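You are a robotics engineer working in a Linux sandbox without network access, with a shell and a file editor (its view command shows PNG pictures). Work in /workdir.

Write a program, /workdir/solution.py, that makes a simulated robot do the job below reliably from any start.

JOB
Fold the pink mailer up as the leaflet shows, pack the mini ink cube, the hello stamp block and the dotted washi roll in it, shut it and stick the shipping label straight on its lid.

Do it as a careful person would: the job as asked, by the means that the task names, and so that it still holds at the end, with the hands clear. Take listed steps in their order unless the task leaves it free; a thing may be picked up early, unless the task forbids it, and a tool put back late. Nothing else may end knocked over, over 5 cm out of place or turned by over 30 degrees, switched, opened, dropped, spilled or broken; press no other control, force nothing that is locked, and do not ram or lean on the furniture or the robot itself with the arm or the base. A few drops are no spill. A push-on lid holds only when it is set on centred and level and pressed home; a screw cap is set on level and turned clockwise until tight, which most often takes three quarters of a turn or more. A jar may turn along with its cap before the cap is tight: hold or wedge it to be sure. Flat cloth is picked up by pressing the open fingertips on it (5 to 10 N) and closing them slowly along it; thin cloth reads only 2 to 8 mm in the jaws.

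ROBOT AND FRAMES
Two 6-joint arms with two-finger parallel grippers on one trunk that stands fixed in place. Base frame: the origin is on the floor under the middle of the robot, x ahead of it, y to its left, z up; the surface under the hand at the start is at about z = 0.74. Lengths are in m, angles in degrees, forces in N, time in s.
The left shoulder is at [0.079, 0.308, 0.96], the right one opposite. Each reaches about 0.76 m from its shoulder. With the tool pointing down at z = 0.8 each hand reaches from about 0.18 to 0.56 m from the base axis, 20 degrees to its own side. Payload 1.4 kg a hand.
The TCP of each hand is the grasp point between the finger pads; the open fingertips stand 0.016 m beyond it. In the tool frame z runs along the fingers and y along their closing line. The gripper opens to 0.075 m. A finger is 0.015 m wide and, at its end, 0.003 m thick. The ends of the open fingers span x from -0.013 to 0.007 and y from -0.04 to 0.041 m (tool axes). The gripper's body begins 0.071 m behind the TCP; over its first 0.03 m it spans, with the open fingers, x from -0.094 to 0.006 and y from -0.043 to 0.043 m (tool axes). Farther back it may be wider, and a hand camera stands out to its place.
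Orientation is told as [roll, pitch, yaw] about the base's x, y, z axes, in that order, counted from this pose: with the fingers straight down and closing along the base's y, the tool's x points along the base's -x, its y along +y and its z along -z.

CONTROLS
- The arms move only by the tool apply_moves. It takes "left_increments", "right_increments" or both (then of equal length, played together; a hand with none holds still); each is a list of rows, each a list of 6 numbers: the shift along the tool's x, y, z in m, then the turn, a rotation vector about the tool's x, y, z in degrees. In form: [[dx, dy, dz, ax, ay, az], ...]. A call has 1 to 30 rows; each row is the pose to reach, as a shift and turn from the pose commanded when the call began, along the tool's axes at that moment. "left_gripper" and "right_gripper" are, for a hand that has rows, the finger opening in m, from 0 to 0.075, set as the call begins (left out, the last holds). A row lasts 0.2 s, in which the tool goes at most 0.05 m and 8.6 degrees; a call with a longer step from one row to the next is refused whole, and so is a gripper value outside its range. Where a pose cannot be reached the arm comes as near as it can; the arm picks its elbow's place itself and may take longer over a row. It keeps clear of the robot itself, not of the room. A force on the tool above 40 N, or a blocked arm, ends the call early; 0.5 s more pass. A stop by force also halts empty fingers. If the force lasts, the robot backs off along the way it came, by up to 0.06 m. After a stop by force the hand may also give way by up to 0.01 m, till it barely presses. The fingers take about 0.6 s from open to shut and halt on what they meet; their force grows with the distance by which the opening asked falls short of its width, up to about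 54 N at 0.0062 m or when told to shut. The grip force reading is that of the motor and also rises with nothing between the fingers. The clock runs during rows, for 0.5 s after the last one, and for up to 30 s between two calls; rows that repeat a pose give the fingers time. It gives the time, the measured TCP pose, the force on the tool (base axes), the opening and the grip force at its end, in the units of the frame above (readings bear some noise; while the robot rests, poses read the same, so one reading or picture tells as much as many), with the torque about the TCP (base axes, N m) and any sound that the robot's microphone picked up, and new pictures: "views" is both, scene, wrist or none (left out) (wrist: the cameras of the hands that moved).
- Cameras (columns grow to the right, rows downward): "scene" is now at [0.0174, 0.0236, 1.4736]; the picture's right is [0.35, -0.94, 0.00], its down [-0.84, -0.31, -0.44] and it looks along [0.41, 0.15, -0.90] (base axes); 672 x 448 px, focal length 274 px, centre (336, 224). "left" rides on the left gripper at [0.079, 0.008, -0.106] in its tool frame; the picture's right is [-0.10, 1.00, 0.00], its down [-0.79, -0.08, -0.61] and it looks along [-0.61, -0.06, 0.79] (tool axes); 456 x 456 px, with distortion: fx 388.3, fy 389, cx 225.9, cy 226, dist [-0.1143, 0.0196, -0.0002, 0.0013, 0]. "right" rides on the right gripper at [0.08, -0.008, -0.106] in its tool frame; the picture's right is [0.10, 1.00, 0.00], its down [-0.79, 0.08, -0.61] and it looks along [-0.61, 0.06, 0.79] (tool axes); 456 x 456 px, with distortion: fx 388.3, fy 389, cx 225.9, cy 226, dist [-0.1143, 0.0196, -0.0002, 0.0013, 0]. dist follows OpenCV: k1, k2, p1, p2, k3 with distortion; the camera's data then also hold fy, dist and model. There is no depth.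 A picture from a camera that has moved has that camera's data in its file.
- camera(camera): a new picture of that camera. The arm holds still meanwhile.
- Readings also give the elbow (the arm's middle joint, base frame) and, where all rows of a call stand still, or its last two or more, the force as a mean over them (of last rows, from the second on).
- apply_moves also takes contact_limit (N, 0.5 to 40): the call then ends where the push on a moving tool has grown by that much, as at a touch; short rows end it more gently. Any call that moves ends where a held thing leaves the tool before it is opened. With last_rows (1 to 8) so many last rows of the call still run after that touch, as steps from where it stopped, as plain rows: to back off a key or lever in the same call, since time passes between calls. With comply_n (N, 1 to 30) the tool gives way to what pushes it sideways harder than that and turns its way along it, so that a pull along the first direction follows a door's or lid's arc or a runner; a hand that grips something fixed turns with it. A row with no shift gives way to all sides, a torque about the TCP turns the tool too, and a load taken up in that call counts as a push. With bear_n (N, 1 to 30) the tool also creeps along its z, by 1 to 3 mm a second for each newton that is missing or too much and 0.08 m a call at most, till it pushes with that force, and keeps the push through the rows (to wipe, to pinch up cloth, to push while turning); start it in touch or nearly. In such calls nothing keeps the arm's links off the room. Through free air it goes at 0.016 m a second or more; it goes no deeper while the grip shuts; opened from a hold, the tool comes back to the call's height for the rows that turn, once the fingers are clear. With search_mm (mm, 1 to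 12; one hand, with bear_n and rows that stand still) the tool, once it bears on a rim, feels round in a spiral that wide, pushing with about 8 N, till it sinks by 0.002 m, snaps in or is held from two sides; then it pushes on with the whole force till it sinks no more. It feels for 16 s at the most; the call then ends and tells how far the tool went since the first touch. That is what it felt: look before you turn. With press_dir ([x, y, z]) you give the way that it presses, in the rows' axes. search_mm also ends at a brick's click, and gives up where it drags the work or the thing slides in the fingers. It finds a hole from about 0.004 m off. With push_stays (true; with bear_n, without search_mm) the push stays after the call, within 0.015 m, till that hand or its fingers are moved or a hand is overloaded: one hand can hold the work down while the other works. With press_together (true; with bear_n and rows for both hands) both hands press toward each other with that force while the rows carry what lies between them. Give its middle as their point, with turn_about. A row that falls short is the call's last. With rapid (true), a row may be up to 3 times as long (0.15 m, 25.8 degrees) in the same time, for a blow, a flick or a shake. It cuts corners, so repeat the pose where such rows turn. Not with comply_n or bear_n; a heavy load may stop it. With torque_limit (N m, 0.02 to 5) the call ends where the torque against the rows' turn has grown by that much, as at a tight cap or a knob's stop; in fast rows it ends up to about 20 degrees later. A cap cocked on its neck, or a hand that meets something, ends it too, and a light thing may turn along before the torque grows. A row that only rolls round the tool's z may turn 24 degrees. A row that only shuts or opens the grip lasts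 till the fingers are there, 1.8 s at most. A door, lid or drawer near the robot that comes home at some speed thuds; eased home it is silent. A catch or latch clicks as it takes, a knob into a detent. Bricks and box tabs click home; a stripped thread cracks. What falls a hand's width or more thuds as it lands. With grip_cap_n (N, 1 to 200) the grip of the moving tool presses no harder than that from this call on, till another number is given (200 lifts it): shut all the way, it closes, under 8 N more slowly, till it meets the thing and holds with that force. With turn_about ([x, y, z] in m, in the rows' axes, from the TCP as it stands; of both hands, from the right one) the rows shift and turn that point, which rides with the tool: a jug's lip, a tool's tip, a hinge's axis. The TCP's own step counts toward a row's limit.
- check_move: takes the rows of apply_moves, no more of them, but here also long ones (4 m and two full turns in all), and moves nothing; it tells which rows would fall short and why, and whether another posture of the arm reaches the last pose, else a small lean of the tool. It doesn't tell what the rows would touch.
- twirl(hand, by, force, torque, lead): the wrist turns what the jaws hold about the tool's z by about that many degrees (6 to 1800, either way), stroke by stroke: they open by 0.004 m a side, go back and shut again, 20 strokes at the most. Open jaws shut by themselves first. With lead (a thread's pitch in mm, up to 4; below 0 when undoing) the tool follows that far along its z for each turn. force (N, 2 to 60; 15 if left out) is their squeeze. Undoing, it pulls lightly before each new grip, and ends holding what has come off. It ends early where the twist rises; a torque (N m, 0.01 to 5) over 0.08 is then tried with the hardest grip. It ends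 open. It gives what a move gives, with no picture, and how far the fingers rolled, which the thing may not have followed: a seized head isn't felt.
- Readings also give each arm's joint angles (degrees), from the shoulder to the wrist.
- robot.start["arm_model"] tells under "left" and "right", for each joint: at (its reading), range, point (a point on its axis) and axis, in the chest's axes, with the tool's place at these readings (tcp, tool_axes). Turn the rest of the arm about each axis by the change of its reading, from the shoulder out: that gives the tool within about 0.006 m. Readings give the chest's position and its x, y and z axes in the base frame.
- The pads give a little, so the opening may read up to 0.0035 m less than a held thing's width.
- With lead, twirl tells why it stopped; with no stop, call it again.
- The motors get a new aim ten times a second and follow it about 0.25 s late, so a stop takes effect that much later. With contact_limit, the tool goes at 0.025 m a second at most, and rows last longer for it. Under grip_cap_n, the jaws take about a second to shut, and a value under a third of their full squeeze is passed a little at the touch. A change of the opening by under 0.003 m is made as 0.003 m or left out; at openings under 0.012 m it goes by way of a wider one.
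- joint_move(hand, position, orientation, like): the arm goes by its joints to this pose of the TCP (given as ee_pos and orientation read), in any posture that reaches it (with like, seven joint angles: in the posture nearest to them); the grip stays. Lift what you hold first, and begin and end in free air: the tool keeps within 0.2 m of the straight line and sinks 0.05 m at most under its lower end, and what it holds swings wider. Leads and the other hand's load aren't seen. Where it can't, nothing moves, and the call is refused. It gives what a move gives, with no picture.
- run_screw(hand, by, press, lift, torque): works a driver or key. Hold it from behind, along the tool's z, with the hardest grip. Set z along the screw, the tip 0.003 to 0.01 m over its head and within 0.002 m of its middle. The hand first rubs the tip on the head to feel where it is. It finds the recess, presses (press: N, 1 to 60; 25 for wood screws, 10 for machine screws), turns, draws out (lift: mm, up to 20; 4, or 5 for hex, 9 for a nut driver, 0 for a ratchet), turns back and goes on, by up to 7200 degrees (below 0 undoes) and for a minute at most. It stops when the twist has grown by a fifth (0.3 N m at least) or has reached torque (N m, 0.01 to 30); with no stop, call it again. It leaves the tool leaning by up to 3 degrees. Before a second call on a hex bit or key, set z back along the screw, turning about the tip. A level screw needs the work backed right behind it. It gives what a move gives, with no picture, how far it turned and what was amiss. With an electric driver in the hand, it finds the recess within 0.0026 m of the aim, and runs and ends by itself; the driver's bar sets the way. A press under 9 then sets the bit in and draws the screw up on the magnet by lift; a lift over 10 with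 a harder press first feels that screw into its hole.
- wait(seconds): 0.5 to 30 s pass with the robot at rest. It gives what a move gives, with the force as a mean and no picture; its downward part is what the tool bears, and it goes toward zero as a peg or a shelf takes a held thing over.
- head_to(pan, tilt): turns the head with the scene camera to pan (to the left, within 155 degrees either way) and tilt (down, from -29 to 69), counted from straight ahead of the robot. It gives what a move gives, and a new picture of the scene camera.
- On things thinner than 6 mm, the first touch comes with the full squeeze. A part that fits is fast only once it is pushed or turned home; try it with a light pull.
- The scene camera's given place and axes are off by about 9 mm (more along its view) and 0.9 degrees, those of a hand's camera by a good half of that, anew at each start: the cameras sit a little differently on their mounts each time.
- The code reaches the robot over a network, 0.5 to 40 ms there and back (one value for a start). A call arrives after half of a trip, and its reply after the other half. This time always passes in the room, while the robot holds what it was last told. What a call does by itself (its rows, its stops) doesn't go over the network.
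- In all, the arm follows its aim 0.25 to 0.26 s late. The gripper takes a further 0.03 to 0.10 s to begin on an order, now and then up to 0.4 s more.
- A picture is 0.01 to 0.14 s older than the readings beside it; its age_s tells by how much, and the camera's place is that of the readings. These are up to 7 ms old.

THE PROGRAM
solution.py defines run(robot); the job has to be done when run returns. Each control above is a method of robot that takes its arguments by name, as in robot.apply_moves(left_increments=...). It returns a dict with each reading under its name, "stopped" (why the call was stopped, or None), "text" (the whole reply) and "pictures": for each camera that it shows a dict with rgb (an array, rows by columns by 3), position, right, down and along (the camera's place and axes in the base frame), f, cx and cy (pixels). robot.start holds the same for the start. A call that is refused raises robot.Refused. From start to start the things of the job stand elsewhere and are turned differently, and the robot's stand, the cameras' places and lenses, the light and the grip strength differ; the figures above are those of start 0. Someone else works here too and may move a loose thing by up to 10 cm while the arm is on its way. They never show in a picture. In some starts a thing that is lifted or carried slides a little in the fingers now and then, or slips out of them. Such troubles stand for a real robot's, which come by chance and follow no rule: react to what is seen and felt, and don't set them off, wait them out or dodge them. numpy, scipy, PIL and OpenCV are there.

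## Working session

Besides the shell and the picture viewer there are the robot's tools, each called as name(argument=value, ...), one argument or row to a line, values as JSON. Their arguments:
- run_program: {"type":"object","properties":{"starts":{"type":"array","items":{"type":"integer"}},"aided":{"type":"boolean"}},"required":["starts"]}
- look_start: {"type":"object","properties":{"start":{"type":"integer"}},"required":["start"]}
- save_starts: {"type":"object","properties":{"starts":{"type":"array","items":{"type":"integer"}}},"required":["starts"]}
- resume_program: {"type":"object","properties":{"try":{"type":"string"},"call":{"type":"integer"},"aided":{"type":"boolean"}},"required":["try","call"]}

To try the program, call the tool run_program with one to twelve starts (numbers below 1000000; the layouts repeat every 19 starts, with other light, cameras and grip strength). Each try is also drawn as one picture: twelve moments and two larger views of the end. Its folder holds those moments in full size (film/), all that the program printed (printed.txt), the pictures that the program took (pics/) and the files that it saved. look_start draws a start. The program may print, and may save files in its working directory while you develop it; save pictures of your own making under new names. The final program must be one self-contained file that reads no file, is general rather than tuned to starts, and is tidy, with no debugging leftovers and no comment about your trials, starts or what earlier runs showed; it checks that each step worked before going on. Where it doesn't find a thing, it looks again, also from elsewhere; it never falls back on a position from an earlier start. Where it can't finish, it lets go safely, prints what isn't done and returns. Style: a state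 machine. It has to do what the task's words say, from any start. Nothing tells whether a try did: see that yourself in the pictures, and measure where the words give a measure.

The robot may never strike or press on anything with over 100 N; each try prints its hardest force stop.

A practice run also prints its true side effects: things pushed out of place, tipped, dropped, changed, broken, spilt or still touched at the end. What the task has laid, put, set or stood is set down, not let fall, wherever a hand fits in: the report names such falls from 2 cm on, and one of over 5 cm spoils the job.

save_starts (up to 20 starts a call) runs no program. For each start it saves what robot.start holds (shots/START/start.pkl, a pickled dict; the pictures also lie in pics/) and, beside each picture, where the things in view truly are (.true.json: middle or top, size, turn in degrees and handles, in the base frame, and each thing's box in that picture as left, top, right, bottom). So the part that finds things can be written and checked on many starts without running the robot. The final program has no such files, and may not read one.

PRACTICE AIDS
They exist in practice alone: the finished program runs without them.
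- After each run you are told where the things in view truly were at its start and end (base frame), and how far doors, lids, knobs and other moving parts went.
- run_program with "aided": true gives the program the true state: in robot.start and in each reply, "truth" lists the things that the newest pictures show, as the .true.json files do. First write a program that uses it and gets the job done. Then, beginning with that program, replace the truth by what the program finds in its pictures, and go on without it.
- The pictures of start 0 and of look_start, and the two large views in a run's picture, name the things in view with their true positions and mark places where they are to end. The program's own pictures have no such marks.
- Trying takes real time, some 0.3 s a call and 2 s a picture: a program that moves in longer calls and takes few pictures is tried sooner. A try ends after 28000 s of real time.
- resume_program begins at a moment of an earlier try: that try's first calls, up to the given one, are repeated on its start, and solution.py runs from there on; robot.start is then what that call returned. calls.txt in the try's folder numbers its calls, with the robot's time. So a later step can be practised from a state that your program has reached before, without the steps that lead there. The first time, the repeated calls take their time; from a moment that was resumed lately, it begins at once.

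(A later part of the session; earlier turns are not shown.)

View /workdir/tmp/m.png

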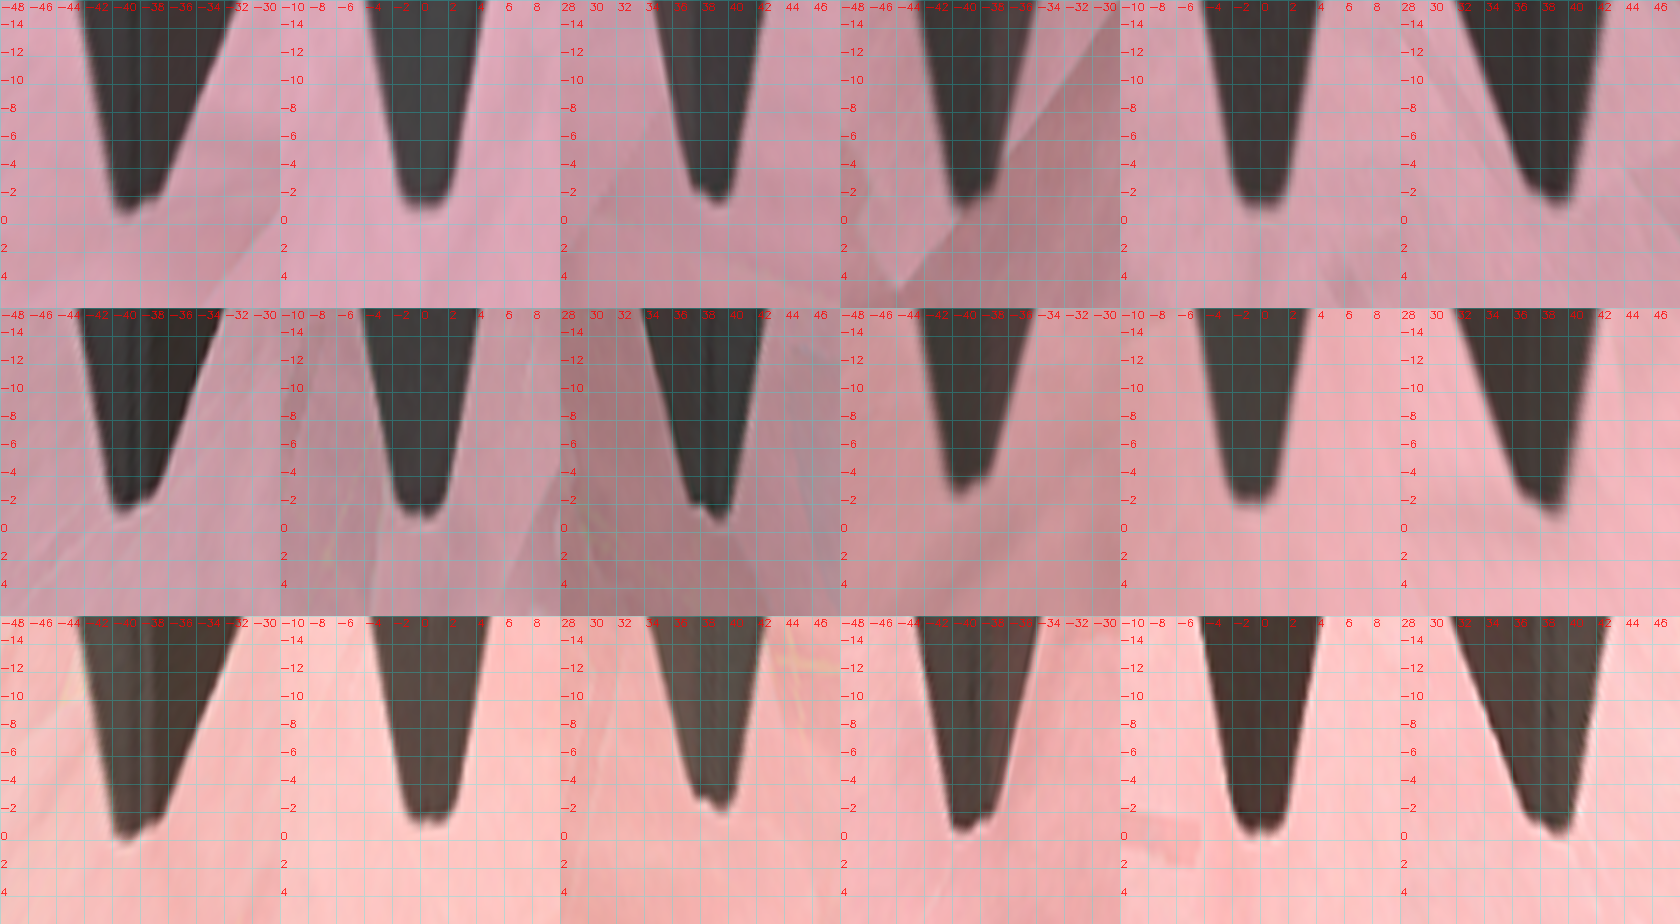

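```bash
cd /workdir; cat > src/30_vision.py <<'E'
# ---------------------------------------------------------------------------------------------
# The robot's own shape, as convex lumps

CAMERA_MOUNT = {
    "left": frame((78.92, 7.38, -121.79), turn((-28.412, -31.349, 91.751))),
    "right": frame((80.97, -7.25, -122.88), turn((-30.532, -27.698, 81.105))),
}
FINGER_LUMPS = (  # x, z and thickness
    ((6, 0, 1.8), (-6, 0, 1.8), (7, -25, 6), (-30, -25, 7)),
    ((7, -25, 6), (-30, -25, 7), (8, -62, 21), (-55, -50, 18), (8, -80, 21), (-55, -80, 24)),
    ((-55, -50, 18), (-55, -80, 24), (-92, -66, 29), (-92, -80, 29)),
)
BASE_PLATE = ((-75, 152), (-425, 425), (85, 146))


def block(xs, ys, zs):
    return np.array([(x, y, z) for x in xs for y in ys for z in zs], float)


def drum(a, b, radius):
    u = unit(cross(b - a, vec(0.37, 0.59, 0.71)))
    angles = np.arange(0, 360, 36)
    ring = radius * (np.outer(cos(angles), u) + np.outer(sin(angles), cross(unit(b - a), u)))
    return np.vstack([a + ring, b + ring])


def hand_lumps(hand, pose, gap):
    eye = CAMERA_MOUNT[hand][:3, 3] + (2, 0, -8)
    lumps = [[(x, s * (gap / 2 + y), z) for x, z, thick in lump for y in (0, thick)]
             for lump in FINGER_LUMPS for s in (1, -1)]
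    lumps += [block((-94, 8), (-gap / 2 - 29, gap / 2 + 29), (-74, -88)), block((-94, 8), (-44, 44), (-76, -102)),
              drum(vec(-44, 0, -100), vec(-44, 0, -215), 31), block((-92, -70), (-16, 16), (-100, -122)),
              eye + block((-15, 15), (-12, 12), (-15, 15)), drum(eye, vec(-20, 0, -130), 5)]
    return [place(pose, lump) for lump in lumps]


def arm_lumps(hand, chain, gap):
    p = chain.points
    outward = SIDE[hand] * chain.axes[4]
    knuckle = p[2] + 60 * turn(-(90 - FOREARM_BEND) * chain.axes[2]) @ chain.ways[2]
    return hand_lumps(hand, chain.pose, gap) + [
        drum(p[4] + 30 * outward, p[4] + 102 * outward, 33), drum(p[3] + 10 * outward, p[4] + 10 * outward, 42),
        drum(p[3] - 45 * chain.axes[3], p[3] + 45 * chain.axes[3], 36), drum(knuckle, p[3], 40),
        np.vstack([drum(point - 52 * chain.axes[2], point + 52 * chain.axes[2], 42) for point in (p[2], knuckle)]),
        drum(p[1], p[2], 48)]


# ---------------------------------------------------------------------------------------------
# Pictures

class View:
    """One picture, its lens, and the robot's state when it was taken."""

    def __init__(self, name, picture, joints, swings, gaps):
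        self.name, self.rgb = name, np.asarray(picture["rgb"])
        self.joints, self.swings, self.gaps = joints, swings, gaps
        self.focal = vec(picture["f"], picture.get("fy", picture["f"]))
        self.centre = vec(picture["cx"], picture["cy"])
        self.dist = np.asarray(picture.get("dist", np.zeros(5)), float)
        self.given = frame(to_world(picture["position"]), np.array([picture[k] for k in ("right", "down", "along")]).T)
        self.pose = self.given

    def project(self, points):
        """Pixels of world points; those behind or far beside the camera land well outside the picture."""
        local = (np.asarray(points, float) - self.pose[:3, 3]) @ self.pose[:3, :3]
        flat = local[..., :2] / np.maximum(local[..., 2:], 1.0)
        k1, k2, p1, p2, _ = self.dist
        r2 = np.minimum((flat ** 2).sum(axis=-1, keepdims=True), 2.0)
        skew = 2 * np.clip(flat @ vec(p2, p1), -0.01, 0.01)[..., None]
        return self.centre + self.focal * (flat * (1 + k1 * r2 + k2 * r2 ** 2 + skew) + r2 * vec(p2, p1))

    def rays(self, pixels):
        flat = ((np.asarray(pixels, float) - self.centre) / self.focal).reshape(-1, 1, 2)
        flat = cv2.undistortPoints(flat, np.eye(3), self.dist)[:, 0]
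        return np.c_[flat, np.ones(len(flat))] @ self.pose[:3, :3].T

    def on_level(self, pixels, height):
        rays, eye = self.rays(pixels), self.pose[:3, 3]
        return eye + rays * ((height - eye[2]) / np.minimum(rays[:, 2:], -1e-3))

    def inside(self, pixels, margin=0):
        return ((pixels >= margin) & (pixels < vec(*self.rgb.shape[1::-1]) - 1 - margin)).all(axis=-1)

    def colours(self, blur):
        return cv2.GaussianBlur(self.rgb.astype(np.float32), (0, 0), blur)

    def mask_of(self, lumps, grow):
        mask = np.zeros(self.rgb.shape[:2], np.uint8)
        for lump in lumps:
            ahead = (lump - self.pose[:3, 3]) @ self.pose[:3, 2] > 15
            if ahead.sum() >= 3:
                cv2.fillConvexPoly(mask, cv2.convexHull(self.project(lump[ahead]).round().astype(np.int32)), 1)
        return cv2.dilate(mask, np.ones((2 * grow + 1, 2 * grow + 1), np.uint8))


def sample(image, pixels, order=1):
    return map_coordinates(image, [pixels[..., 1], pixels[..., 0]], order=order, mode="nearest")


def redness(colours):
    """Above zero on the pink card, near zero on grey things, below zero on the green mat."""
    return (colours[..., 0] - colours[..., 1]) / (colours[..., 0] + colours[..., 1] + 20)


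def find_fingertips(views):
    """Pixels of the two open fingertips' corners, from pictures with differing backgrounds."""
    view = views[0]
    bright = np.percentile([v.colours(0.6).max(axis=2) for v in views], 85, axis=0)
    to_camera = view.pose @ inverse(CAMERA_MOUNT[view.name])
    across, along = np.meshgrid(np.arange(20, 60, 0.1), np.arange(-22, 18, 0.1))
    pixels = []
    for s in (1, -1):
        grid = view.project(place(to_camera, np.stack([np.full_like(across, 6), s * across, along], axis=-1)))
        patch = sample(bright, grid)
        level = (np.percentile(patch[:60], 8) + np.percentile(patch[100:], 60)) / 2
        _, labels = cv2.connectedComponents((patch < level).astype(np.uint8))
        if not labels[0].any():
            return None
        finger = labels == np.bincount(labels[0][labels[0] > 0]).argmax()
        end = np.flatnonzero(finger.sum(axis=1) > 4).max()
        if not 35 < end < len(patch) - 5 or finger[end - 30].sum() > 75:
            return None
        pixels.append(grid[end, np.flatnonzero(finger[end - 30]).max() - 15])
    return np.array(pixels)


E
cat > src/40_tracker.py <<'E'
# ---------------------------------------------------------------------------------------------
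# One estimate of the arms' errors, the cameras' mounts and the mailer's pose and folds

ARM_AT = {"left": 0, "right": 29}  # 17 kinematic errors, 6 of the camera's mount, 6 of momentary slack
SCENE_AT, BOX_AT, CREASE_AT = 58, 64, 70
ARM_SPREAD = [6, 5, 4, 0.4, 0.5, 0.5, 0.4, 0.4, 0.5, 2, 2, 2.5] + [0.55] * 5 + [5] * 3 + [0.4] * 3
SLACK = vec(0.06, 0.05, 0.03, 0.08, 0.05, 0.05)
FINGERTIP_CORNERS = np.array([(6, 39.0, -1.1), (6, -39.0, -1.1)])


class Edges:
    """Points on the mailer's rim with the places where one picture shows them."""

    def __init__(self, view, panel, local, normal, target, found):
        self.view, self.expected = view, panel
        self.panel, self.local, self.normal, self.target = panel[found], local[found], normal[found], target[found]
        self.miss = np.zeros(found.sum())


class Tracker:
    NAMES = list(PANELS)
    MOVED_BY = np.array([[crease in lineage(name) for crease in CREASES] for name in PANELS])

    def __init__(self):
        spread = (ARM_SPREAD + list(SLACK)) * 2 + [6, 6, 10, 0.8, 0.8, 0.8] + [0.01] * (6 + len(CREASES))
        self.state = np.zeros(len(spread))
        self.cover = np.diag(np.square(spread))
        for at in ARM_AT.values():
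            self.state[at + 4] = -1.0
        self.edges = []

    # -- what is known

    @property
    def box(self):
        x = self.state[BOX_AT:BOX_AT + 6]
        return frame(x[:3], turn((x[3], x[4], 0)) @ turn(x[5] * EZ))

    @property
    def angles(self):
        return dict(zip(CREASES, self.state[CREASE_AT:]))

    def panels(self):
        return folded(self.box, self.angles)

    def errors(self, hand):
        return self.state[ARM_AT[hand]:ARM_AT[hand] + 17]

    def chain(self, hand, view):
        slack = self.state[ARM_AT[hand] + 23:ARM_AT[hand] + 29]
        return true_chain(hand, view.joints[hand] + slack, self.errors(hand), view.swings[hand])

    def aim(self, view):
        """Gives the view its true pose; returns the camera's motion per unit of each unknown."""
        spin, slide = np.zeros((2, len(self.state), 3))

        def turns(index, axes, points):
            spin[index:index + len(axes)] = np.radians(axes)
            slide[index:index + len(axes)] = np.cross(points, np.radians(axes))

        if view.name == "scene":
            at, mount = SCENE_AT, view.given
        else:
            at, chain = ARM_AT[view.name], self.chain(view.name, view)
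            slide[at:at + 3], slide[at + 12:at + 17] = np.eye(3), chain.ways
            turns(at + 3, np.eye(3), chain.points[0])
            turns(at + 6, chain.axes, chain.points)
            turns(at + 23, chain.axes, chain.points)
            at, mount = at + 17, chain.pose @ CAMERA_MOUNT[view.name]
        view.pose = mount @ frame(self.state[at:at + 3], turn(self.state[at + 3:at + 6]))
        slide[at:at + 3] = mount[:3, :3].T
        turns(at + 3, mount[:3, :3].T, view.pose[:3, 3])
        return spin, slide

    def robot_mask(self, view):
        lumps = [lump for hand in HANDS for lump in arm_lumps(hand, self.chain(hand, view), view.gaps[hand])]
        return view.mask_of(lumps + [block(*BASE_PLATE)], 2 if view.name == "scene" else 5)

    # -- what may have changed

    def reset(self, index, value, spread):
        self.state[index] = value
        self.cover[index, :] = self.cover[:, index] = 0
        self.cover[index, index] = np.square(spread)

    def put_box(self, x, y, yaw, shift, twist):
        self.reset(BOX_AT + np.arange(6), (x, y, 0, 0, 0, yaw), (shift, shift, 0.01, 0.01, 0.01, twist))

    def loosen(self, shift, twist):
        index = BOX_AT + np.array([0, 1, 5])
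        self.cover[index, index] += np.square([shift, shift, twist])

    def expect(self, crease, angle=None, spread=10.0):
        index = CREASE_AT + CREASES.index(crease)
        self.reset(index, self.state[index] if angle is None else angle, spread)

    # -- what the pictures add

    def find_edges(self, view, images, reach):
        """Searches across each visible piece of rim for the step from card to what lies behind it."""
        red, tint, hidden = images
        poses, eye = self.panels(), view.pose[:3, 3]
        parts = []
        for number, (name, pose) in enumerate(poses.items()):
            rim = RIMS[name]
            face = CARD if place(inverse(pose), eye)[2] > 0 else 0.0
            local = np.c_[rim[:, :2], np.full(len(rim), face)]
            points = place(pose, local)
            parts.append((np.full(len(rim), number), local, points, rim[:, 2:] @ pose[:3, :2].T,
                          np.tile(pose[:3, 2], (len(rim), 1))))
        panel, local, points, outward, facing = (np.concatenate(part) for part in zip(*parts))
        pixels = view.project(points)
        along = unit(view.project(points + np.cross(facing, outward)) - pixels)
        normal = np.c_[along[:, 1], -along[:, 0]]
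        normal *= np.sign(((view.project(points + outward) - pixels) * normal).sum(axis=1))[:, None]
        square = np.abs((unit(points - eye) * facing).sum(axis=1))
        keep = np.flatnonzero(view.inside(pixels, 5) & (square > 0.1) & (sample(hidden, pixels, 0) == 0))
        if len(keep):
            beside = eye + view.rays(pixels[keep] + 3 * normal[keep])
            keep = keep[np.isinf(first_hit(poses, eye, beside))]
        panel, local, pixels, normal = panel[keep], local[keep], pixels[keep], normal[keep]

        steps = np.arange(-reach - 4, reach + 4.1, 0.5)
        line = pixels[:, None] + steps[None, :, None] * normal[:, None]
        light, colour, blocked = sample(red, line), sample(tint, line), sample(hidden, line, 0)
        drop = (light[:, 6:-10] - light[:, 10:-6]) / (light[:, :-16] + 20)
        plausible = (colour[:, :-16] > 0.05) & (colour[:, 16:] < -0.08) & (blocked[:, 8:-8] == 0)
        score = drop * plausible * np.exp(-0.5 * (steps[8:-8] / reach) ** 2)
        score[:, [0, -1]] = 0
        rows, best = np.arange(len(score)), np.clip(score.argmax(axis=1), 1, score.shape[1] - 2)
        before, peak, after = (drop[rows, best + k] for k in (-1, 0, 1))
        offset = steps[8:-8][best] + 0.25 * np.clip((before - after) / np.minimum(before - 2 * peak + after, -1e-5), -2, 2)
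        return Edges(view, panel, local, normal, pixels + offset[:, None] * normal, score[rows, best] > 0.08)

    def rows_for(self, view, points, normal, target):
        """Misses along the normals in pixels, and their slopes for motions of the camera and of the points."""
        spin, slide = self.aim(view)
        pixels = view.project(points)
        slope = np.stack([((view.project(points + 0.1 * e) - pixels) * normal).sum(axis=1) / 0.1 for e in np.eye(3)], 1)
        moment = np.cross(points, slope)
        return ((target - pixels) * normal).sum(axis=1), -(slope @ slide.T + moment @ spin.T), slope, moment

    def edge_rows(self, edges):
        poses = self.panels()
        stack = np.array(list(poses.values()))[edges.panel]
        points = np.einsum("nij,nj->ni", stack[:, :3, :3], edges.local) + stack[:, :3, 3]
        edges.miss, rows, slope, moment = self.rows_for(edges.view, points, edges.normal, edges.target)
        axes = np.radians([EX, EY, EZ] + [poses[name][:3, :3] @ PANELS[name].axis for name in CREASES])
        pivots = [self.box[:3, 3]] * 3 + [place(poses[name], PANELS[name].pivot) for name in CREASES]
        rows[:, BOX_AT:BOX_AT + 3] = slope
        rows[:, BOX_AT + 3:] = moment @ axes.T + slope @ np.cross(pivots, axes).T
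        rows[:, CREASE_AT:] *= self.MOVED_BY[edges.panel]
        return rows

    def update(self, views, reaches=(20, 12, 7, 4, 3)):
        """Fits all unknowns to the pictures, searching ever nearer to where the edges are expected."""
        for at in ARM_AT.values():
            self.reset(at + 23 + np.arange(6), 0, SLACK)
        before, firmness = self.state.copy(), np.linalg.inv(self.cover)
        images = [(view.colours(0.7)[..., 0], redness(view.colours(1.0))) for view in views]
        for reach in reaches:
            self.edges = []
            for view, image in zip(views, images):
                self.aim(view)
                span = max(3, reach // 3) if view.name == "scene" else reach
                self.edges.append(self.find_edges(view, (*image, self.robot_mask(view)), span))
            for _ in range(3):
                weight, pull = firmness.copy(), firmness @ (before - self.state)
                for edges in self.edges:
                    if len(edges.miss):
                        rows = self.edge_rows(edges)
                        noise = max(0.6, reach / (15 if edges.view.name == "scene" else 5))
                        trust = 1 / (8 * (noise ** 2 + edges.miss ** 2))
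                        weight += rows.T @ (rows * trust[:, None])
                        pull += rows.T @ (trust * edges.miss)
                self.state += np.linalg.solve(weight, pull)
        self.cover = np.linalg.inv(weight)
        for view in views:
            self.aim(view)

    def fit_fingertips(self, view, pixels):
        """Ties a hand's camera to its fingers."""
        before, firmness = self.state.copy(), np.linalg.inv(self.cover)
        at = ARM_AT[view.name] + 17
        for _ in range(3):
            points = np.repeat(place(self.chain(view.name, view).pose, FINGERTIP_CORNERS), 2, axis=0)
            miss, rows, _, _ = self.rows_for(view, points, np.tile(np.eye(2), (2, 1)), np.repeat(pixels, 2, axis=0))
            rows[:, :at] = rows[:, at + 6:] = 0
            weight = firmness + rows.T @ rows / 0.6 ** 2
            self.state += np.linalg.solve(weight, firmness @ (before - self.state) + rows.T @ miss / 0.6 ** 2)
        self.cover = np.linalg.inv(weight)

    def agreement(self, *names):
        """Share and number of the expected rim points that the last pictures showed in their place."""
        numbers = [self.NAMES.index(name) for name in names or self.NAMES]
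        expected = sum(np.isin(edges.expected, numbers).sum() for edges in self.edges)
        shown = sum((np.isin(edges.panel, numbers) & (np.abs(edges.miss) < 1.5)).sum() for edges in self.edges)
        return shown / max(expected, 1), shown


E
cat > src/50_motion.py <<'E'
# ---------------------------------------------------------------------------------------------
# Moving the arms

JOINT_DRAG = vec(0.30, 0.80, 0.60, 0.50, 0.52, 0.45)  # degrees by which friction holds a joint back
JOINT_SPRING = vec(80, 80, 80, 10, 10, 10)  # N m per radian
ROW_TIME = 0.2


class Arm:
    """What one arm has been told."""

    def __init__(self, hand, reply):
        self.goal = read_joints(reply, hand)
        self.command = read_pose(reply, hand)
        self.heading = np.zeros(6)
        self.trim = np.zeros(6)
        self.push = np.zeros(3)
        self.in_step = False


class Body:
    """Moves the fingertips along true paths, allowing for the arms' errors, friction and give."""

    def __init__(self, robot, tracker):
        self.robot, self.tracker, self.reply = robot, tracker, robot.start
        self.arms = {hand: Arm(hand, self.reply) for hand in HANDS}
        self.sounds = []

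    # -- readings

    def note(self, reply):
        self.reply = reply
        self.sounds += [str(value) for key, value in reply.items() if "sound" in key or "heard" in key]

    def chain(self, hand, q):
        return true_chain(hand, q, self.tracker.errors(hand), self.arms[hand].heading[0])

    def pose(self, hand):
        """Where the hand is."""
        return self.chain(hand, read_joints(self.reply, hand)).pose

    def goal(self, hand):
        """Where the hand was last sent."""
        return true_chain(hand, self.arms[hand].goal, self.tracker.errors(hand)).pose

    def gap(self, hand):
        return 1000 * self.reply[hand + "_finger_gap"]

    def view(self, name):
        picture = self.robot.camera(camera=name)["pictures"][name]
        view = View(name, picture, {hand: read_joints(self.reply, hand) for hand in HANDS},
                    {hand: self.arms[hand].heading[0] for hand in HANDS}, {hand: self.gap(hand) for hand in HANDS})
        self.tracker.aim(view)
        return view

    def joints_for(self, hand, pose):
        """The joint readings at which the hand truly has a pose, and their room to the limits."""
        asked, errors = pose, self.tracker.errors(hand)
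        for _ in range(3):
            q, room = solve_arm(hand, asked)
            asked = Chain(hand, q).pose @ inverse(true_chain(hand, q, errors).pose) @ pose
        return solve_arm(hand, asked)

    # -- commands

    def command_for(self, hand, q, push):
        """The pose to ask for, so that the joints come to q and the fingertips exert push."""
        arm = self.arms[hand]
        heading = np.clip(arm.heading + (q - arm.goal) / 0.06, -1, 1)
        arm.trim *= (1 - np.abs(heading - arm.heading) / 2) * np.exp(-np.abs(q - arm.goal) / 3)
        arm.goal, arm.heading, arm.push = q, heading, push
        give = np.degrees(Chain(hand, q).levers(Chain(hand, q).pose[:3, 3]) @ push / 1000 / JOINT_SPRING)
        lead = JOINT_DRAG * heading + arm.trim + give
        lead[0] += JOINT_PLAY[0] * heading[0]
        return Chain(hand, q + lead).pose

    def send(self, commands, grips=None, **options):
        """Plays lists of commanded poses, one a row."""
        to_tcp = frame(-TIP_BEYOND_TCP * EZ)
        for first in range(0, len(next(iter(commands.values()))), 30):
            arguments = dict(options)
            for hand, poses in commands.items():
                back = inverse(self.arms[hand].command @ to_tcp)
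                steps = [back @ pose @ to_tcp for pose in poses[first:first + 30]]
                arguments[hand + "_increments"] = [[*(step[:3, 3] / 1000).tolist(), *rotvec_of(step[:3, :3]).tolist()]
                                                   for step in steps]
                if first == 0 and hand in (grips or {}):
                    arguments[hand + "_gripper"] = float(np.clip(grips[hand], 0, OPEN)) / 1000
            try:
                self.note(self.robot.apply_moves(**arguments))
                problem = self.reply["stopped"] or next((key for key in self.reply if "out of reach" in key), None)
            except self.robot.Refused as refusal:
                problem = refusal
            if problem:
                for hand in commands:
                    self.arms[hand] = Arm(hand, self.reply)
                raise Trouble(f"a move was cut short ({problem}: {self.reply.get(problem, '')})")
            for hand, poses in commands.items():
                self.arms[hand].command = poses[:first + 30][-1]

    def play(self, joint_paths, pushes=None, grips=None, **options):
        """Plays joint paths together; a hand's push changes evenly to its new value."""
        count = max(len(path) for path in joint_paths.values())
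        commands = {}
        for hand, path in joint_paths.items():
            path = list(path) + [path[-1]] * (count - len(path))
            push = np.asarray((pushes or {}).get(hand, np.zeros(3)), float)
            if push.ndim == 1:
                old = self.arms[hand].push
                push = [old + (push - old) * min(1.0, (k + 1) / min(count, 2)) for k in range(count)]
            commands[hand] = [self.command_for(hand, q, push[min(k, len(push) - 1)]) for k, q in enumerate(path)]
        self.send(commands, grips, **options)

    def follow(self, paths, speed=60.0, pushes=None, grips=None, **options):
        """Leads the hands straight through their lists of poses, in step with each other."""
        legs = max(len(path) for path in paths.values())
        stops = {hand: [self.goal(hand)] + list(path) + [path[-1]] * (legs - len(path)) for hand, path in paths.items()}
        joint_paths = {hand: [] for hand in paths}
        for leg in range(legs):
            spans = np.array([apart(poses[leg], poses[leg + 1]) for poses in stops.values()])
            count = max(1, int(np.ceil((spans / (speed * ROW_TIME, min(6.0, speed / 8))).max() - 0.05)))
            for hand, poses in stops.items():
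                for k in range(count):
                    q, room = self.joints_for(hand, blend(poses[leg], poses[leg + 1], (k + 1) / count))
                    if room < 1:
                        raise Trouble(f"the {hand} hand cannot reach {poses[leg + 1][:3, 3].round()}")
                    joint_paths[hand].append(q)
        self.play(joint_paths, pushes, grips, **options)

    def move(self, hand, *poses, speed=60.0, push=(0, 0, 0), gap=None, **options):
        self.follow({hand: poses}, speed, {hand: push}, None if gap is None else {hand: gap}, **options)

    def grip(self, hand, gap, **options):
        """Sets the fingers' opening and waits for them."""
        self.send({hand: [self.arms[hand].command] * 2}, {hand: gap}, **options)

    def settle(self, *hands, within=0.7, tries=3):
        """Trims the command until the free hands are where they were sent."""
        for _ in range(tries):
            astray = [hand for hand in hands if apart(self.pose(hand), self.goal(hand))[0] > within]
            for hand in astray:
                arm = self.arms[hand]
                miss = arm.goal - read_joints(self.reply, hand)
                miss[0] += JOINT_PLAY[0] * arm.heading[0]
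                turned_back = (miss * arm.heading < 0) & (np.abs(miss) > 0.08)
                arm.trim = np.where(turned_back, 0, arm.trim + miss)
                arm.heading = np.where(turned_back, np.sign(miss), arm.heading)
            if astray:
                self.play({hand: [self.arms[hand].goal] for hand in astray})

    def get_in_step(self, hand):
        """Makes the commanded pose known again by naming it outright. Needs free air."""
        pose = read_pose(self.reply, hand)
        position = (place(pose, -TIP_BEYOND_TCP * EZ) + MAT_HEIGHT * EZ) / 1000
        try:
            self.note(self.robot.joint_move(hand=hand, position=position.tolist(), like=self.reply[hand + "_joint angles"],
                                            orientation=list(self.reply[hand + "_orientation"])))
        except self.robot.Refused:
            return
        self.arms[hand] = Arm(hand, self.reply)
        self.arms[hand].command, self.arms[hand].in_step = pose, True

    def swing(self, targets, grips=None, speed=130.0):
        """Takes free hands to poses by turning their joints evenly."""
        ends, count = {}, 1
        for hand, pose in targets.items():
            if not self.arms[hand].in_step:
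                self.get_in_step(hand)
            ends[hand], room = self.joints_for(hand, pose)
            if room < 1:
                raise Trouble(f"the {hand} hand cannot reach {pose[:3, 3].round()}")
            poses = [Chain(hand, q).pose for q in np.linspace(self.arms[hand].goal, ends[hand], 9)]
            spans = np.array([apart(a, b) for a, b in zip(poses, poses[1:])])
            count = max(count, int(np.ceil(8 * (spans / (speed * ROW_TIME, 6.5)).max())))
        shares = np.r_[np.arange(1, count), count - 0.4, count - 0.1, count] / count
        self.play({hand: self.arms[hand].goal + np.outer(shares, q - self.arms[hand].goal) for hand, q in ends.items()},
                  grips=grips)


E
cat > dev/harness.py <<'E'

# ================= practice harness (not part of the final program) =================
import pickle, base64, zlib, time, traceback, copy, sys
np.set_printoptions(precision=1, suppress=True, linewidth=200)
SHORT={'front wall':'front','back wall':'back','lid':'lid','tuck flap':'flap'}
for _s in HANDS: SHORT.update({_s+' outer wall':_s+' outer',_s+' wall top':_s+' top',_s+' inner wall':_s+' inner',_s+' front ear':_s+' front ear',_s+' back ear':_s+' back ear',_s+' lid wing':_s+' wing'})
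def abbr(n): return n if ' ' not in n else ''.join(w[0] for w in n.split())
LOGF=[]
def log(*a):
    if not LOGF: LOGF.append(open('log.txt','w'))
    print(*a,file=LOGF[0],flush=True)
def plain(o):
    if isinstance(o,dict): return {k:plain(v) for k,v in o.items()}
    if isinstance(o,(list,tuple)): return type(o)(plain(v) for v in o)
    if type(o).__name__ in globals() and hasattr(o,'__dict__'): return {'__cls__':type(o).__name__,**{k:plain(v) for k,v in o.__dict__.items() if k not in('robot','edges','reply','views') and not(k=='tracker' and isinstance(o,Body))}}
    return o
def unplain(o):
    if isinstance(o,dict):
        d={k:unplain(v) for k,v in o.items() if k!='__cls__'}
        if '__cls__' not in o: return d
        x=object.__new__(globals()[o['__cls__']]); x.__dict__.update(d); return x
    if isinstance(o,(list,tuple)): return type(o)(unplain(v) for v in o)
    return o
class Spy:
    def __init__(s,robot,n=0): s._r=robot; s.n=n; s.start=robot.start; s.Refused=robot.Refused; s.truth=robot.start.get('truth'); s.t=0
    def __getattr__(s,name):
        def call(**kw):
            s.n+=1; o=getattr(s._r,name)(**kw); s.truth=o.get('truth'); s.t=o.get('time',s.t)
            odd={k:v for k,v in o.items() if not any(w in k for w in('left_','right_','joints allow','chest','head pan','text','time','pictures','truth','taken')) and v}
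            if odd: log('  call',s.n,name,odd)
            return o
        return call
G={}
def truth_now():
    T={t['name']:t for t in G['spy'].truth or []}
    return T,{SHORT[n[12:]]:t['now'] for n,t in T.items() if n[12:] in SHORT}
def overlay(tr,view,edges=None):
    im=view.rgb[...,::-1].copy(); k=1
    if view.name=='scene':
        k=3; c=view.project(tr.box[:3,3]+[30,0,20]).astype(int); o=np.clip(c-76,0,[672-152,448-152]); im=cv2.resize(im[o[1]:o[1]+152,o[0]:o[0]+152],None,fx=3,fy=3,interpolation=cv2.INTER_CUBIC)
    else: o=np.zeros(2)
    f=lambda p:tuple(np.round(((p-o+.5)*k-.5)*8).astype(int).clip(-30000,30000).tolist())
    poses=tr.panels(); eye=view.pose[:3,3]; hid=tr.robot_mask(view)
    for n,P in poses.items():
        pts=place(P,np.c_[RIMS[n][:,:2],np.full(len(RIMS[n]),CARD/2)]); px=view.project(pts); ok=view.inside(px)&(first_hit(poses,eye,pts,n)>.99)&(sample(hid,px,0)==0)
        for p in px[ok]: cv2.circle(im,f(p),5,(255,60,0),-1,cv2.LINE_AA,3)
    if edges is not None:
        for p,m in zip(edges.target,edges.miss): cv2.circle(im,f(p),6,(0,255,255) if abs(m)<1.5 else (0,0,255),-1,cv2.LINE_AA,3)
    return im if view.name=='scene' else im[::-1,::-1].copy()
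_update=Tracker.update
def spy_update(self,views,*a,**k):
    pre=copy.deepcopy(plain(self)); r=_update(self,views,*a,**k)
    if 'spy' not in G: return r
    n=G['spy'].n; T,A=truth_now(); sd=np.sqrt(np.diag(self.cover))
    pickle.dump(dict(tr=pre,post=plain(self),views=plain(views),a=a,k=k,truth=G['spy'].truth),open(f'u{n:04d}.pkl','wb'))
    for e in self.edges: cv2.imwrite(f'o{n:04d}{e.view.name[0]}.jpg',overlay(self,e.view,e),[1,88])
    m=T.get('pink mailer')
    log(f'[{n}] look',''.join(v.name[0] for v in views),'box',self.state[BOX_AT+np.array([0,1,5])],(f"T{m['centre']} {m['yaw']+90} t{m['tilt']}" if m else ''),'agr %.2f/%d'%self.agreement(),
        ' '.join(f"{abbr(c)}={v:.0f}"+(f"~{s:.0f}" if s>1.5 else '')+(f"({A[c]:.0f})" if c in A else '') for (c,v),s in zip(self.angles.items(),sd[CREASE_AT:]) if abs(v)>.5 or abs(A.get(c,0))>.5))
    return r
Tracker.update=spy_update
def checkpoint(job,name):
    n=G['spy'].n; pickle.dump((n,plain(job)),open(f'c{n:04d}.pkl','wb')); log(f'== checkpoint {n} {name} t={G["spy"].t}')
def restore(robot):
    if RESUME is None: G['spy']=Spy(robot); return Job(G['spy'])
    n,d=pickle.loads(zlib.decompress(base64.b85decode(RESUME))); G['spy']=Spy(robot,n); old=unplain(d)
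    if 'left_ee_pos' not in robot.start: G['spy'].start=G['spy'].wait(seconds=.5)
    job=Job(G['spy']); job.tracker.__dict__.update(old.tracker.__dict__); job.body.__dict__.update(old.body.__dict__)
    job.__dict__.update({k:v for k,v in old.__dict__.items() if k not in('tracker','body')})
    return job
def st(job,tag='',hands=HANDS):
    b=job.body; B=inverse(job.tracker.box); T,A=truth_now(); m=T.get('pink mailer')
    log(f'[{G["spy"].n}] {tag}',' '.join(f"{h[0]}{(B@b.pose(h))[:3,3]} e{B[:3,:3]@(b.pose(h)-b.goal(h))[:3,3]} g{b.gap(h):.1f}" for h in hands),(f"T{m['centre']} {m['yaw']+90} t{m['tilt']}" if m else ''),' '.join(f'{abbr(c)}:{A[c]:.0f}' for c in CREASES if abs(A.get(c,0))>.5))
E
cat > dev/build.py <<'E'
#!/usr/bin/env python3
"""build.py EXPERIMENT.py [checkpoint.pkl] -> solution.py with harness;  build.py final -> clean solution.py"""
import sys,glob,base64,zlib
src=''.join(open(f).read() for f in sorted(glob.glob('/workdir/src/*.py')))
if sys.argv[1]!='final':
    src+=open('/workdir/dev/harness.py').read()
    open('/workdir/dev/lib.py','w').write(src)
    if sys.argv[1]=='lib': sys.exit()
    src+='\nRESUME=%r\n'%(base64.b85encode(zlib.compress(open(sys.argv[2],'rb').read())) if len(sys.argv)>2 else None)+open(sys.argv[1]).read()
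compile(src,'solution.py','exec'); open('/workdir/solution.py','w').write(src.rstrip()+'\n')
E
chmod +x dev/build.py; dev/build.py lib; cat > tmp/t4.py <<'E'
import sys; sys.path.insert(0,'dev')
from lib import *
H,D=pickle.load(open('tmp/cal.pkl','rb'))
for s in(1,9,2):
    st_,L=pickle.load(open(f'runs/006_start{s}/log.pkl','rb')); tr=Tracker(); c=D[s][0][0]*1000; tr.put_box(c[0],c[1],atan2(D[s][0][1][1,0],D[s][0][1][0,0]),3,1)
    V=[]
    for o in L:
        sw={h:np.tanh((solve_arm(h,frame(to_world(o['cmd'][h][0])+16*o['cmd'][h][1][:,2],o['cmd'][h][1]))[0]-read_joints(o,h))[0]/.1) for h in HANDS}
        V.append(View(o['h'],o['pictures'][o['h']],{h:read_joints(o,h) for h in HANDS},sw,{h:o[h+'_finger_gap']*1000 for h in HANDS}))
    tr.update(V[:1],(30,20,9,4)); print(s,tr.agreement())
    for h in HANDS:
        W=[v for v in V if v.name==h]; op=[v for v in W if v.gaps[h]>74][:3]; px=find_fingertips(op); tr.fit_fingertips(op[0],px); E=[]; t=time.time()
        for v in W[:24]:
            a=inverse(tr.box)@true_chain(h,v.joints[h],tr.errors(h),v.swings[h]).pose; tr.update([v],(40,25,12,7,4,3) if len(E)<3 else (12,7,4,3)); b=inverse(tr.box)@tr.chain(h,v).pose; E.append(apart(a,b)[0])
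        print(h,np.array(E),tr.agreement(),(time.time()-t)/24)
v=W[23]; im=overlay(tr,v,tr.edges[0]); im[tr.robot_mask(v)[::-1,::-1]>0,0]=150; v=V[0]; tr.aim(v); i2=v.rgb[...,::-1].copy(); i2[tr.robot_mask(v)>0,0]=200
cv2.imwrite('tmp/m.png',np.hstack([im[:448],i2]))
E
python3 tmp/t4.py
```

```text
1 (np.float64(0.9328537170263789), np.int64(389))
left [6.7 0.2 1.  0.9 0.6 0.7 0.1 0.5 0.6 1.  0.9 0.5 0.3 0.3 0.4 0.1 0.2 0.1 0.3 0.5 0.4 0.5 0.1 0.4] (np.float64(0.8931297709923665), np.int64(117)) 0.05743098258972168
right [9.5 0.9 0.5 0.6 0.6 0.4 0.3 0.3 0.3 0.5 0.5 0.1 0.3 0.5 0.6 0.7 0.7 1.  0.3 0.6 0.4 0.1 0.4 0.2] (np.float64(0.7005649717514124), np.int64(124)) 0.05190718173980713
9 (np.float64(0.9373493975903614), np.int64(389))
left [10.   3.7  1.9  0.1  0.8  0.8  0.6  1.1  0.3  0.3  1.3  0.1  0.7  1.   0.4  0.5  0.4  0.5  0.5  0.3  0.5  0.4  0.3  0.7] (np.float64(0.8646616541353384), np.int64(115)) 0.051138997077941895
right [9.9 1.9 1.4 0.8 0.8 0.6 0.4 0.3 0.4 0.3 0.6 0.4 0.2 0.4 0.5 0.4 0.4 0.7 0.4 0.4 0.1 1.1 0.6 0.2] (np.float64(0.6382978723404256), np.int64(60)) 0.07940853635470073
2 (np.float64(0.8385542168674699), np.int64(348))
left [3.9 1.5 0.3 0.5 0.6 1.4 0.2 0.3 0.6 0.4 0.3 0.5 0.3 0.5 0.3 0.5 0.5 1.  0.4 0.4 0.4 0.1 0.6 0.5] (np.float64(0.5729166666666666), np.int64(55)) 0.05404443542162577
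right [5.2 1.3 0.7 0.6 0.4 0.2 0.1 0.2 0.3 0.5 0.1 0.6 0.3 0.8 0.2 0.7 0.2 0.6 0.4 0.4 0.5 0.5 0.5 0.5] (np.float64(0.6392405063291139), np.int64(101)) 0.05743643641471863
```

View /workdir/tmp/m.png

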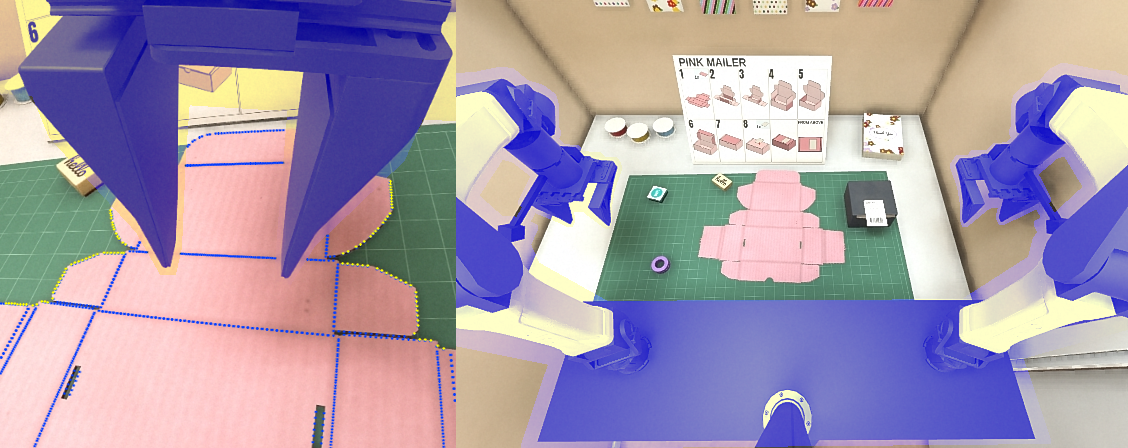

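```bash
cd /workdir; sed -i 's/slot = np.array(.*/slot = np.array([(-10.5, 75.4), (10.5, 75.4), (10.5, 79.8), (-10.5, 79.8)])/' src/20_mailer.py
cat > src/60_job.py <<'E'
def stance(tip, camera_side, lean=0.0, towards=0.0):
    """A hand pose: fingers down, camera to one compass side, the wrist then leant towards another."""
    rotation = turn(lean * vec(-sin(towards), cos(towards), 0)) @ turn((camera_side + 180) * EZ) @ DOWN
    return frame(tip, rotation)


PARKED = {hand: stance((290, 400 * SIDE[hand], 190), 180) for hand in HANDS}


class Job:
    def __init__(self, robot):
        self.robot, self.tracker = robot, Tracker()
        self.body = Body(robot, self.tracker)

    def look(self, *names, **options):
        views = [self.body.view(name) for name in names]
        self.tracker.update(views, **options)
        return views

    def calibrate(self):
        for hand, s in SIDE.items():
            views = []
            for x, y, z, side, lean, towards in ((-20, 110, 110, 180, 0, 0), (10, 70, 60, 100, 10, 90), (20, 110, 50, 60, 30, 130),
                                                 (-30, 60, 40, 150, 30, 130), (-50, 110, 45, 200, 35, 90), (0, 120, 45, 235, 5, 90),
                                                 (-50, 100, 30, 170, 0, 0)):
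                self.body.swing({hand: self.tracker.box @ stance((x, s * y, z), s * side, lean, s * towards)})
                views.append(self.body.view(hand))
                if len(views) == 3:
                    self.tracker.fit_fingertips(views[0], find_fingertips(views))
                    self.tracker.update(views, (40, 25, 12, 7, 4, 3))
            self.tracker.update(views[3:])
            self.body.swing({hand: PARKED[hand]})


E
cat > dev/e1.py <<'E'
def run(robot):
    j=restore(robot); b=j.body; tr=j.tracker
    m=truth_now()[0]['pink mailer']; tr.put_box(m['centre'][0]*1000,m['centre'][1]*1000,m['yaw']+90,1,1)
    b.swing(PARKED); b.note(j.robot.head_to(pan=0,tilt=64)); j.look('scene',reaches=(30,20,9,4))
    j.calibrate(); j.look('scene'); checkpoint(j,'calibrated'); B=tr.box
    b.swing({'right':B@stance((0,-40,40),-150,15,-90),'left':B@stance((-72,140,40),180,30,90)},grips={'left':0,'right':0}); st(j,'swung')
    b.follow({'right':[B@stance((0,-40,10),-150,15,-90)],'left':[B@stance((-72,140,10),180,30,90)]},speed=40); st(j,'down')
    b.settle(*HANDS); st(j,'settled')
    for f in (0,3,6,12,6):
        b.move('right',B@stance((0,-40,2),-150,15,-90),speed=20,push=(0,0,-f)); st(j,f'push{f}',['right']); log(b.reply['right_wrist_force'])
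    for z in (4,2,0,-2):
        b.move('left',B@stance((-72,140,z),180,30,90),speed=20); st(j,f'z{z}',['left']); log(b.reply['left_wrist_force'])
    b.move('left',B@stance((-72,131,1),180,30,90),speed=20,push=(0,0,-1)); st(j,'slide',['left'])
    b.move('left',B@stance((-72,124,1),180,30,90),speed=20,push=(0,-2,-1)); st(j,'slide',['left']); j.look('left')
    def arc(a,r): return B@stance((-72,80+r*cos(a),1+r*sin(a)),180,30,90)
    for a,r in((10,44),(25,42),(45,36),(70,32),(95,32)):
        b.move('left',arc(a,r),speed=25,push=(0,-2*(a<30),0)); st(j,f'arc{a}',['left'])
    tr.expect('left front ear',95,20); j.look('left','scene')
    b.move('left',arc(20,45)); st(j,'released',['left']); tr.expect('left front ear',truth_now()[1].get('left front ear',60),20); j.look('left','scene','right')
    b.note(j.robot.wait(seconds=10)); st(j,'10s',['left'])
E
dev/build.py dev/e1.py
```

```text
(no output)
```

run_program(
  starts=[1],
  aided=true,
)

```text
start 1: the program ran to its end; ended at 96 s after 65 calls; force stops 0; side effects: km box is still touched; picture: runs/007_start1/film.png
truly, at the start (base frame, m): pink mailer middle [0.352, 0.001, 0.75], turned -89.0 degrees; mini ink cube middle [0.571, 0.204, 0.758], turned 100.0 degrees; pink mailer inside top [0.356, 0.001, 0.752], turned -89.0 degrees; hello stamp block middle [0.514, 0.273, 0.758], turned 81.0 degrees; dotted washi roll middle [0.395, 0.386, 0.757], turned 137.0 degrees; shipping label middle [0.446, -0.313, 0.824], turned -89.0 degrees; pink mailer right front ear middle [0.277, -0.102, 0.75], turned to -0.0 degrees (shut 90.0, open 0.0); pink mailer front wall middle [0.274, 0.0, 0.75], turned to 0.0 degrees (shut 90.0, open 0.0); pink mailer right outer wall middle [0.353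, -0.109, 0.75], turned to 0.0 degrees (shut 90.0, open 0.0); pink mailer right wall top middle [0.354, -0.139, 0.75], turned to -0.0 degrees (shut 90.0, open 0.0); pink mailer right inner wall middle [0.354, -0.168, 0.75], turned to -0.0 degrees (shut 90.0, open 0.0); pink mailer right back ear middle [0.43, -0.1, 0.75], turned to 0.0 degrees (shut 90.0, open 0.0); pink mailer left front ear middle [0.274, 0.102, 0.75], turned to -0.0 degrees (shut 90.0, open 0.0); pink mailer back wall middle [0.43, 0.002, 0.75], turned to -0.0 degrees (shut 90.0, open 0.0); green project mat middle [0.427, 0.002, 0.744], turned -89.0 degrees; pink mailer left inner wall middle [0.35, 0.17, 0.75], turned to -0.0 degrees (shut 90.0, open 0.0)
truly, at the end (base frame, m): pink mailer middle [0.352, 0.001, 0.75], turned -89.0 degrees; mini ink cube middle [0.571, 0.204, 0.758], turned 100.0 degrees; pink mailer inside top [0.356, 0.001, 0.752], turned -89.0 degrees; dotted washi roll middle [0.395, 0.386, 0.757], turned 137.0 degrees; pink mailer left front ear middle [0.274, 0.102, 0.75], turned to -0.0 degrees (shut 90.0, open 0.0); pink mailer right outer wall middle [0.353, -0.109, 0.75], turned to 0.0 degrees (shut 90.0, open 0.0); pink mailer left wall top middle [0.35, 0.141, 0.75], turned to 0.0 degrees (shut 90.0, open 0.0); pink mailer left outer wall middle [0.351, 0.111, 0.75], turned to -0.0 degrees (shut 90.0, open 0.0); pink mailer left inner wall middle [0.35, 0.17, 0.75], turned to 0.0 degrees (shut 90.0, open 0.0); green project mat middle [0.427, 0.002, 0.744], turned -89.0 degrees; pink mailer back wall middle [0.43, 0.002, 0.75], turned to 0.0 degrees (shut 90.0, open 0.0); pink mailer front wall middle [0.274, 0.0, 0.75], turned to 0.0 degrees (shut 90.0, open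 0.0); pink mailer right wall top middle [0.354, -0.139, 0.75], turned to -0.0 degrees (shut 90.0, open 0.0); pink mailer right back ear middle [0.43, -0.1, 0.75], turned to 0.0 degrees (shut 90.0, open 0.0); pink mailer right front ear middle [0.277, -0.102, 0.75], turned to 0.0 degrees (shut 90.0, open 0.0); pink mailer right inner wall middle [0.354, -0.168, 0.75], turned to -0.0 degrees (shut 90.0, open 0.0)
truly, parts that move: pink mailer right front ear turns from 90 (shut) to 0 (open) degrees: -0 at the start, -0 to -0 on the way, 0 at the end; pink mailer front wall turns from 90 (shut) to 0 (open) degrees: 0 at the start, 0 to 0 on the way, 0 at the end; pink mailer right outer wall turns from 90 (shut) to 0 (open) degrees: 0 at the start, 0 to 0 on the way, 0 at the end; pink mailer right wall top turns from 90 (shut) to 0 (open) degrees: -0 at the start, -0 to -0 on the way, -0 at the end; pink mailer right inner wall turns from 90 (shut) to 0 (open) degrees: -0 at the start, -0 to -0 on the way, -0 at the end; pink mailer right back ear turns from 90 (shut) to 0 (open) degrees: 0 at the start, 0 to 0 on the way, 0 at the end; pink mailer left front ear turns from 90 (shut) to 0 (open) degrees: -0 at the start, -0 to -0 on the way, -0 at the end; pink mailer back wall turns from 90 (shut) to 0 (open) degrees: -0 at the start, -0 to -0 on the way, 0 at the end
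```

```bash
cd /workdir; cat > dev/last <<'E'
#!/bin/bash
ls -d /workdir/runs/* | sort | tail -1
E
chmod +x dev/last; cat $(dev/last)/log.txt
```

```text
[5] look s box [352.    1.    0.1] T[0.352, 0.001, 0.75] 1.0 t0 agr 0.93/389 
[11] look lll box [352.1   1.1   0. ] T[0.352, 0.001, 0.75] 1.0 t0 agr 0.71/363 
[19] look llll box [352.1   1.1   0.2] T[0.352, 0.001, 0.75] 1.0 t0 agr 0.73/442 
[26] look rrr box [352.    1.    0.4] T[0.352, 0.001, 0.75] 1.0 t0 agr 0.63/248 
[34] look rrrr box [352.    1.1   0.3] T[0.352, 0.001, 0.75] 1.0 t0 agr 0.68/373 
[36] look s box [352.    1.1   0.3] T[0.352, 0.001, 0.75] 1.0 t0 agr 0.93/389 
== checkpoint 36 calibrated t=60.6
[37] swung l[-73.9 140.5  38. ] e[-1.9  0.5 -2. ] g0.0 r[  0.6 -39.   39.1] e[ 0.6  1.  -0.9] g0.0 T[0.352, 0.001, 0.75] 1.0 t0 
[38] down l[-74.9 140.4   8.6] e[-2.9  0.4 -1.4] g0.0 r[ -1.3 -39.7   9.9] e[-1.3  0.3 -0.1] g0.0 T[0.352, 0.001, 0.75] 1.0 t0 
[41] settled l[-70.2 140.9  10.8] e[1.8 0.9 0.8] g0.0 r[  0.3 -39.8  11.1] e[0.3 0.2 1.1] g0.0 T[0.352, 0.001, 0.75] 1.0 t0 
[42] push0 r[ -0.1 -39.6   2.4] e[-0.1  0.4  0.4] g0.0 T[0.352, 0.001, 0.75] 1.0 t0 
[-1.4, -0.8, 3.1]
[43] push3 r[  0.1 -40.1   1.8] e[ 0.1 -0.1 -0.2] g0.0 T[0.352, 0.001, 0.75] 1.0 t0 
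[-0.2, 1.0, 4.0]
[44] push6 r[ -0.1 -40.6   1.1] e[-0.1 -0.6 -0.9] g0.0 T[0.352, 0.001, 0.75] 1.0 t0 
[1.3, 0.5, 8.3]
[45] push12 r[ -0.4 -41.2   0.3] e[-0.4 -1.2 -1.7] g0.0 T[0.352, 0.001, 0.75] 1.0 t0 
[-0.7, -0.4, 13.4]
[46] push6 r[ -0.4 -40.7   1. ] e[-0.4 -0.7 -1. ] g0.0 T[0.352, 0.001, 0.75] 1.0 t0 
[0.1, 0.5, 9.6]
[47] z4 l[-75.6 141.4   0.7] e[-3.6  1.4 -3.3] g0.0 T[0.352, 0.001, 0.75] 1.0 t0 
[-0.8, 0.0, 0.9]
[48] z2 l[-75.  141.5  -0.5] e[-3.   1.5 -2.5] g0.0 T[0.352, 0.001, 0.75] 1.0 t0 
[0.7, 2.1, 3.2]
[49] z0 l[-75.  141.4  -0.5] e[-3.   1.4 -0.5] g0.0 T[0.352, 0.001, 0.75] 1.0 t0 
[0.5, 1.7, 4.4]
[50] z-2 l[-75.  141.4  -0.6] e[-3.   1.4  1.4] g0.0 T[0.352, 0.001, 0.75] 1.0 t0 
[-0.4, 3.4, 7.2]
[51] slide l[-69.8 132.6   0. ] e[ 2.2  1.6 -1. ] g0.0 T[0.352, 0.001, 0.75] 1.0 t0 
[52] slide l[-70.2 127.6  -0. ] e[ 1.8  3.6 -1. ] g0.0 T[0.352, 0.001, 0.75] 1.0 t0 
[53] look l box [352.    1.1   0.3] T[0.352, 0.001, 0.75] 1.0 t0 agr 0.74/85 
[54] arc10 l[-70.5 120.7  10. ] e[ 1.5 -2.7  1.3] g0.0 T[0.352, 0.001, 0.75] 1.0 t0 
[55] arc25 l[-68.6 114.   21.2] e[ 3.4 -4.1  2.4] g0.0 T[0.352, 0.001, 0.75] 1.0 t0 
[56] arc45 l[-70.8 105.8  26.9] e[1.2 0.3 0.5] g0.0 T[0.352, 0.001, 0.75] 1.0 t0 
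[57] arc70 l[-71.9  90.8  31.1] e[ 0.1 -0.2  0. ] g0.0 T[0.352, 0.001, 0.75] 1.0 t0 
[58] arc95 l[-71.1  77.1  31.2] e[ 0.9 -0.1 -1.7] g0.0 T[0.352, 0.001, 0.75] 1.0 t0 
[60] look ls box [352.    1.1   0.3] T[0.352, 0.001, 0.75] 1.0 t0 agr 0.80/285 lfe=95~20(-0)
[61] released l[-73.4 123.7  13.8] e[-1.4  1.4 -2.6] g0.0 T[0.352, 0.001, 0.75] 1.0 t0 
[64] look lsr box [352.    1.1   0.3] T[0.352, 0.001, 0.75] 1.0 t0 agr 0.90/390 
[65] 10s l[-73.4 123.6  13.9] e[-1.4  1.4 -2.6] g0.0 T[0.352, 0.001, 0.75] 1.0 t0 
```

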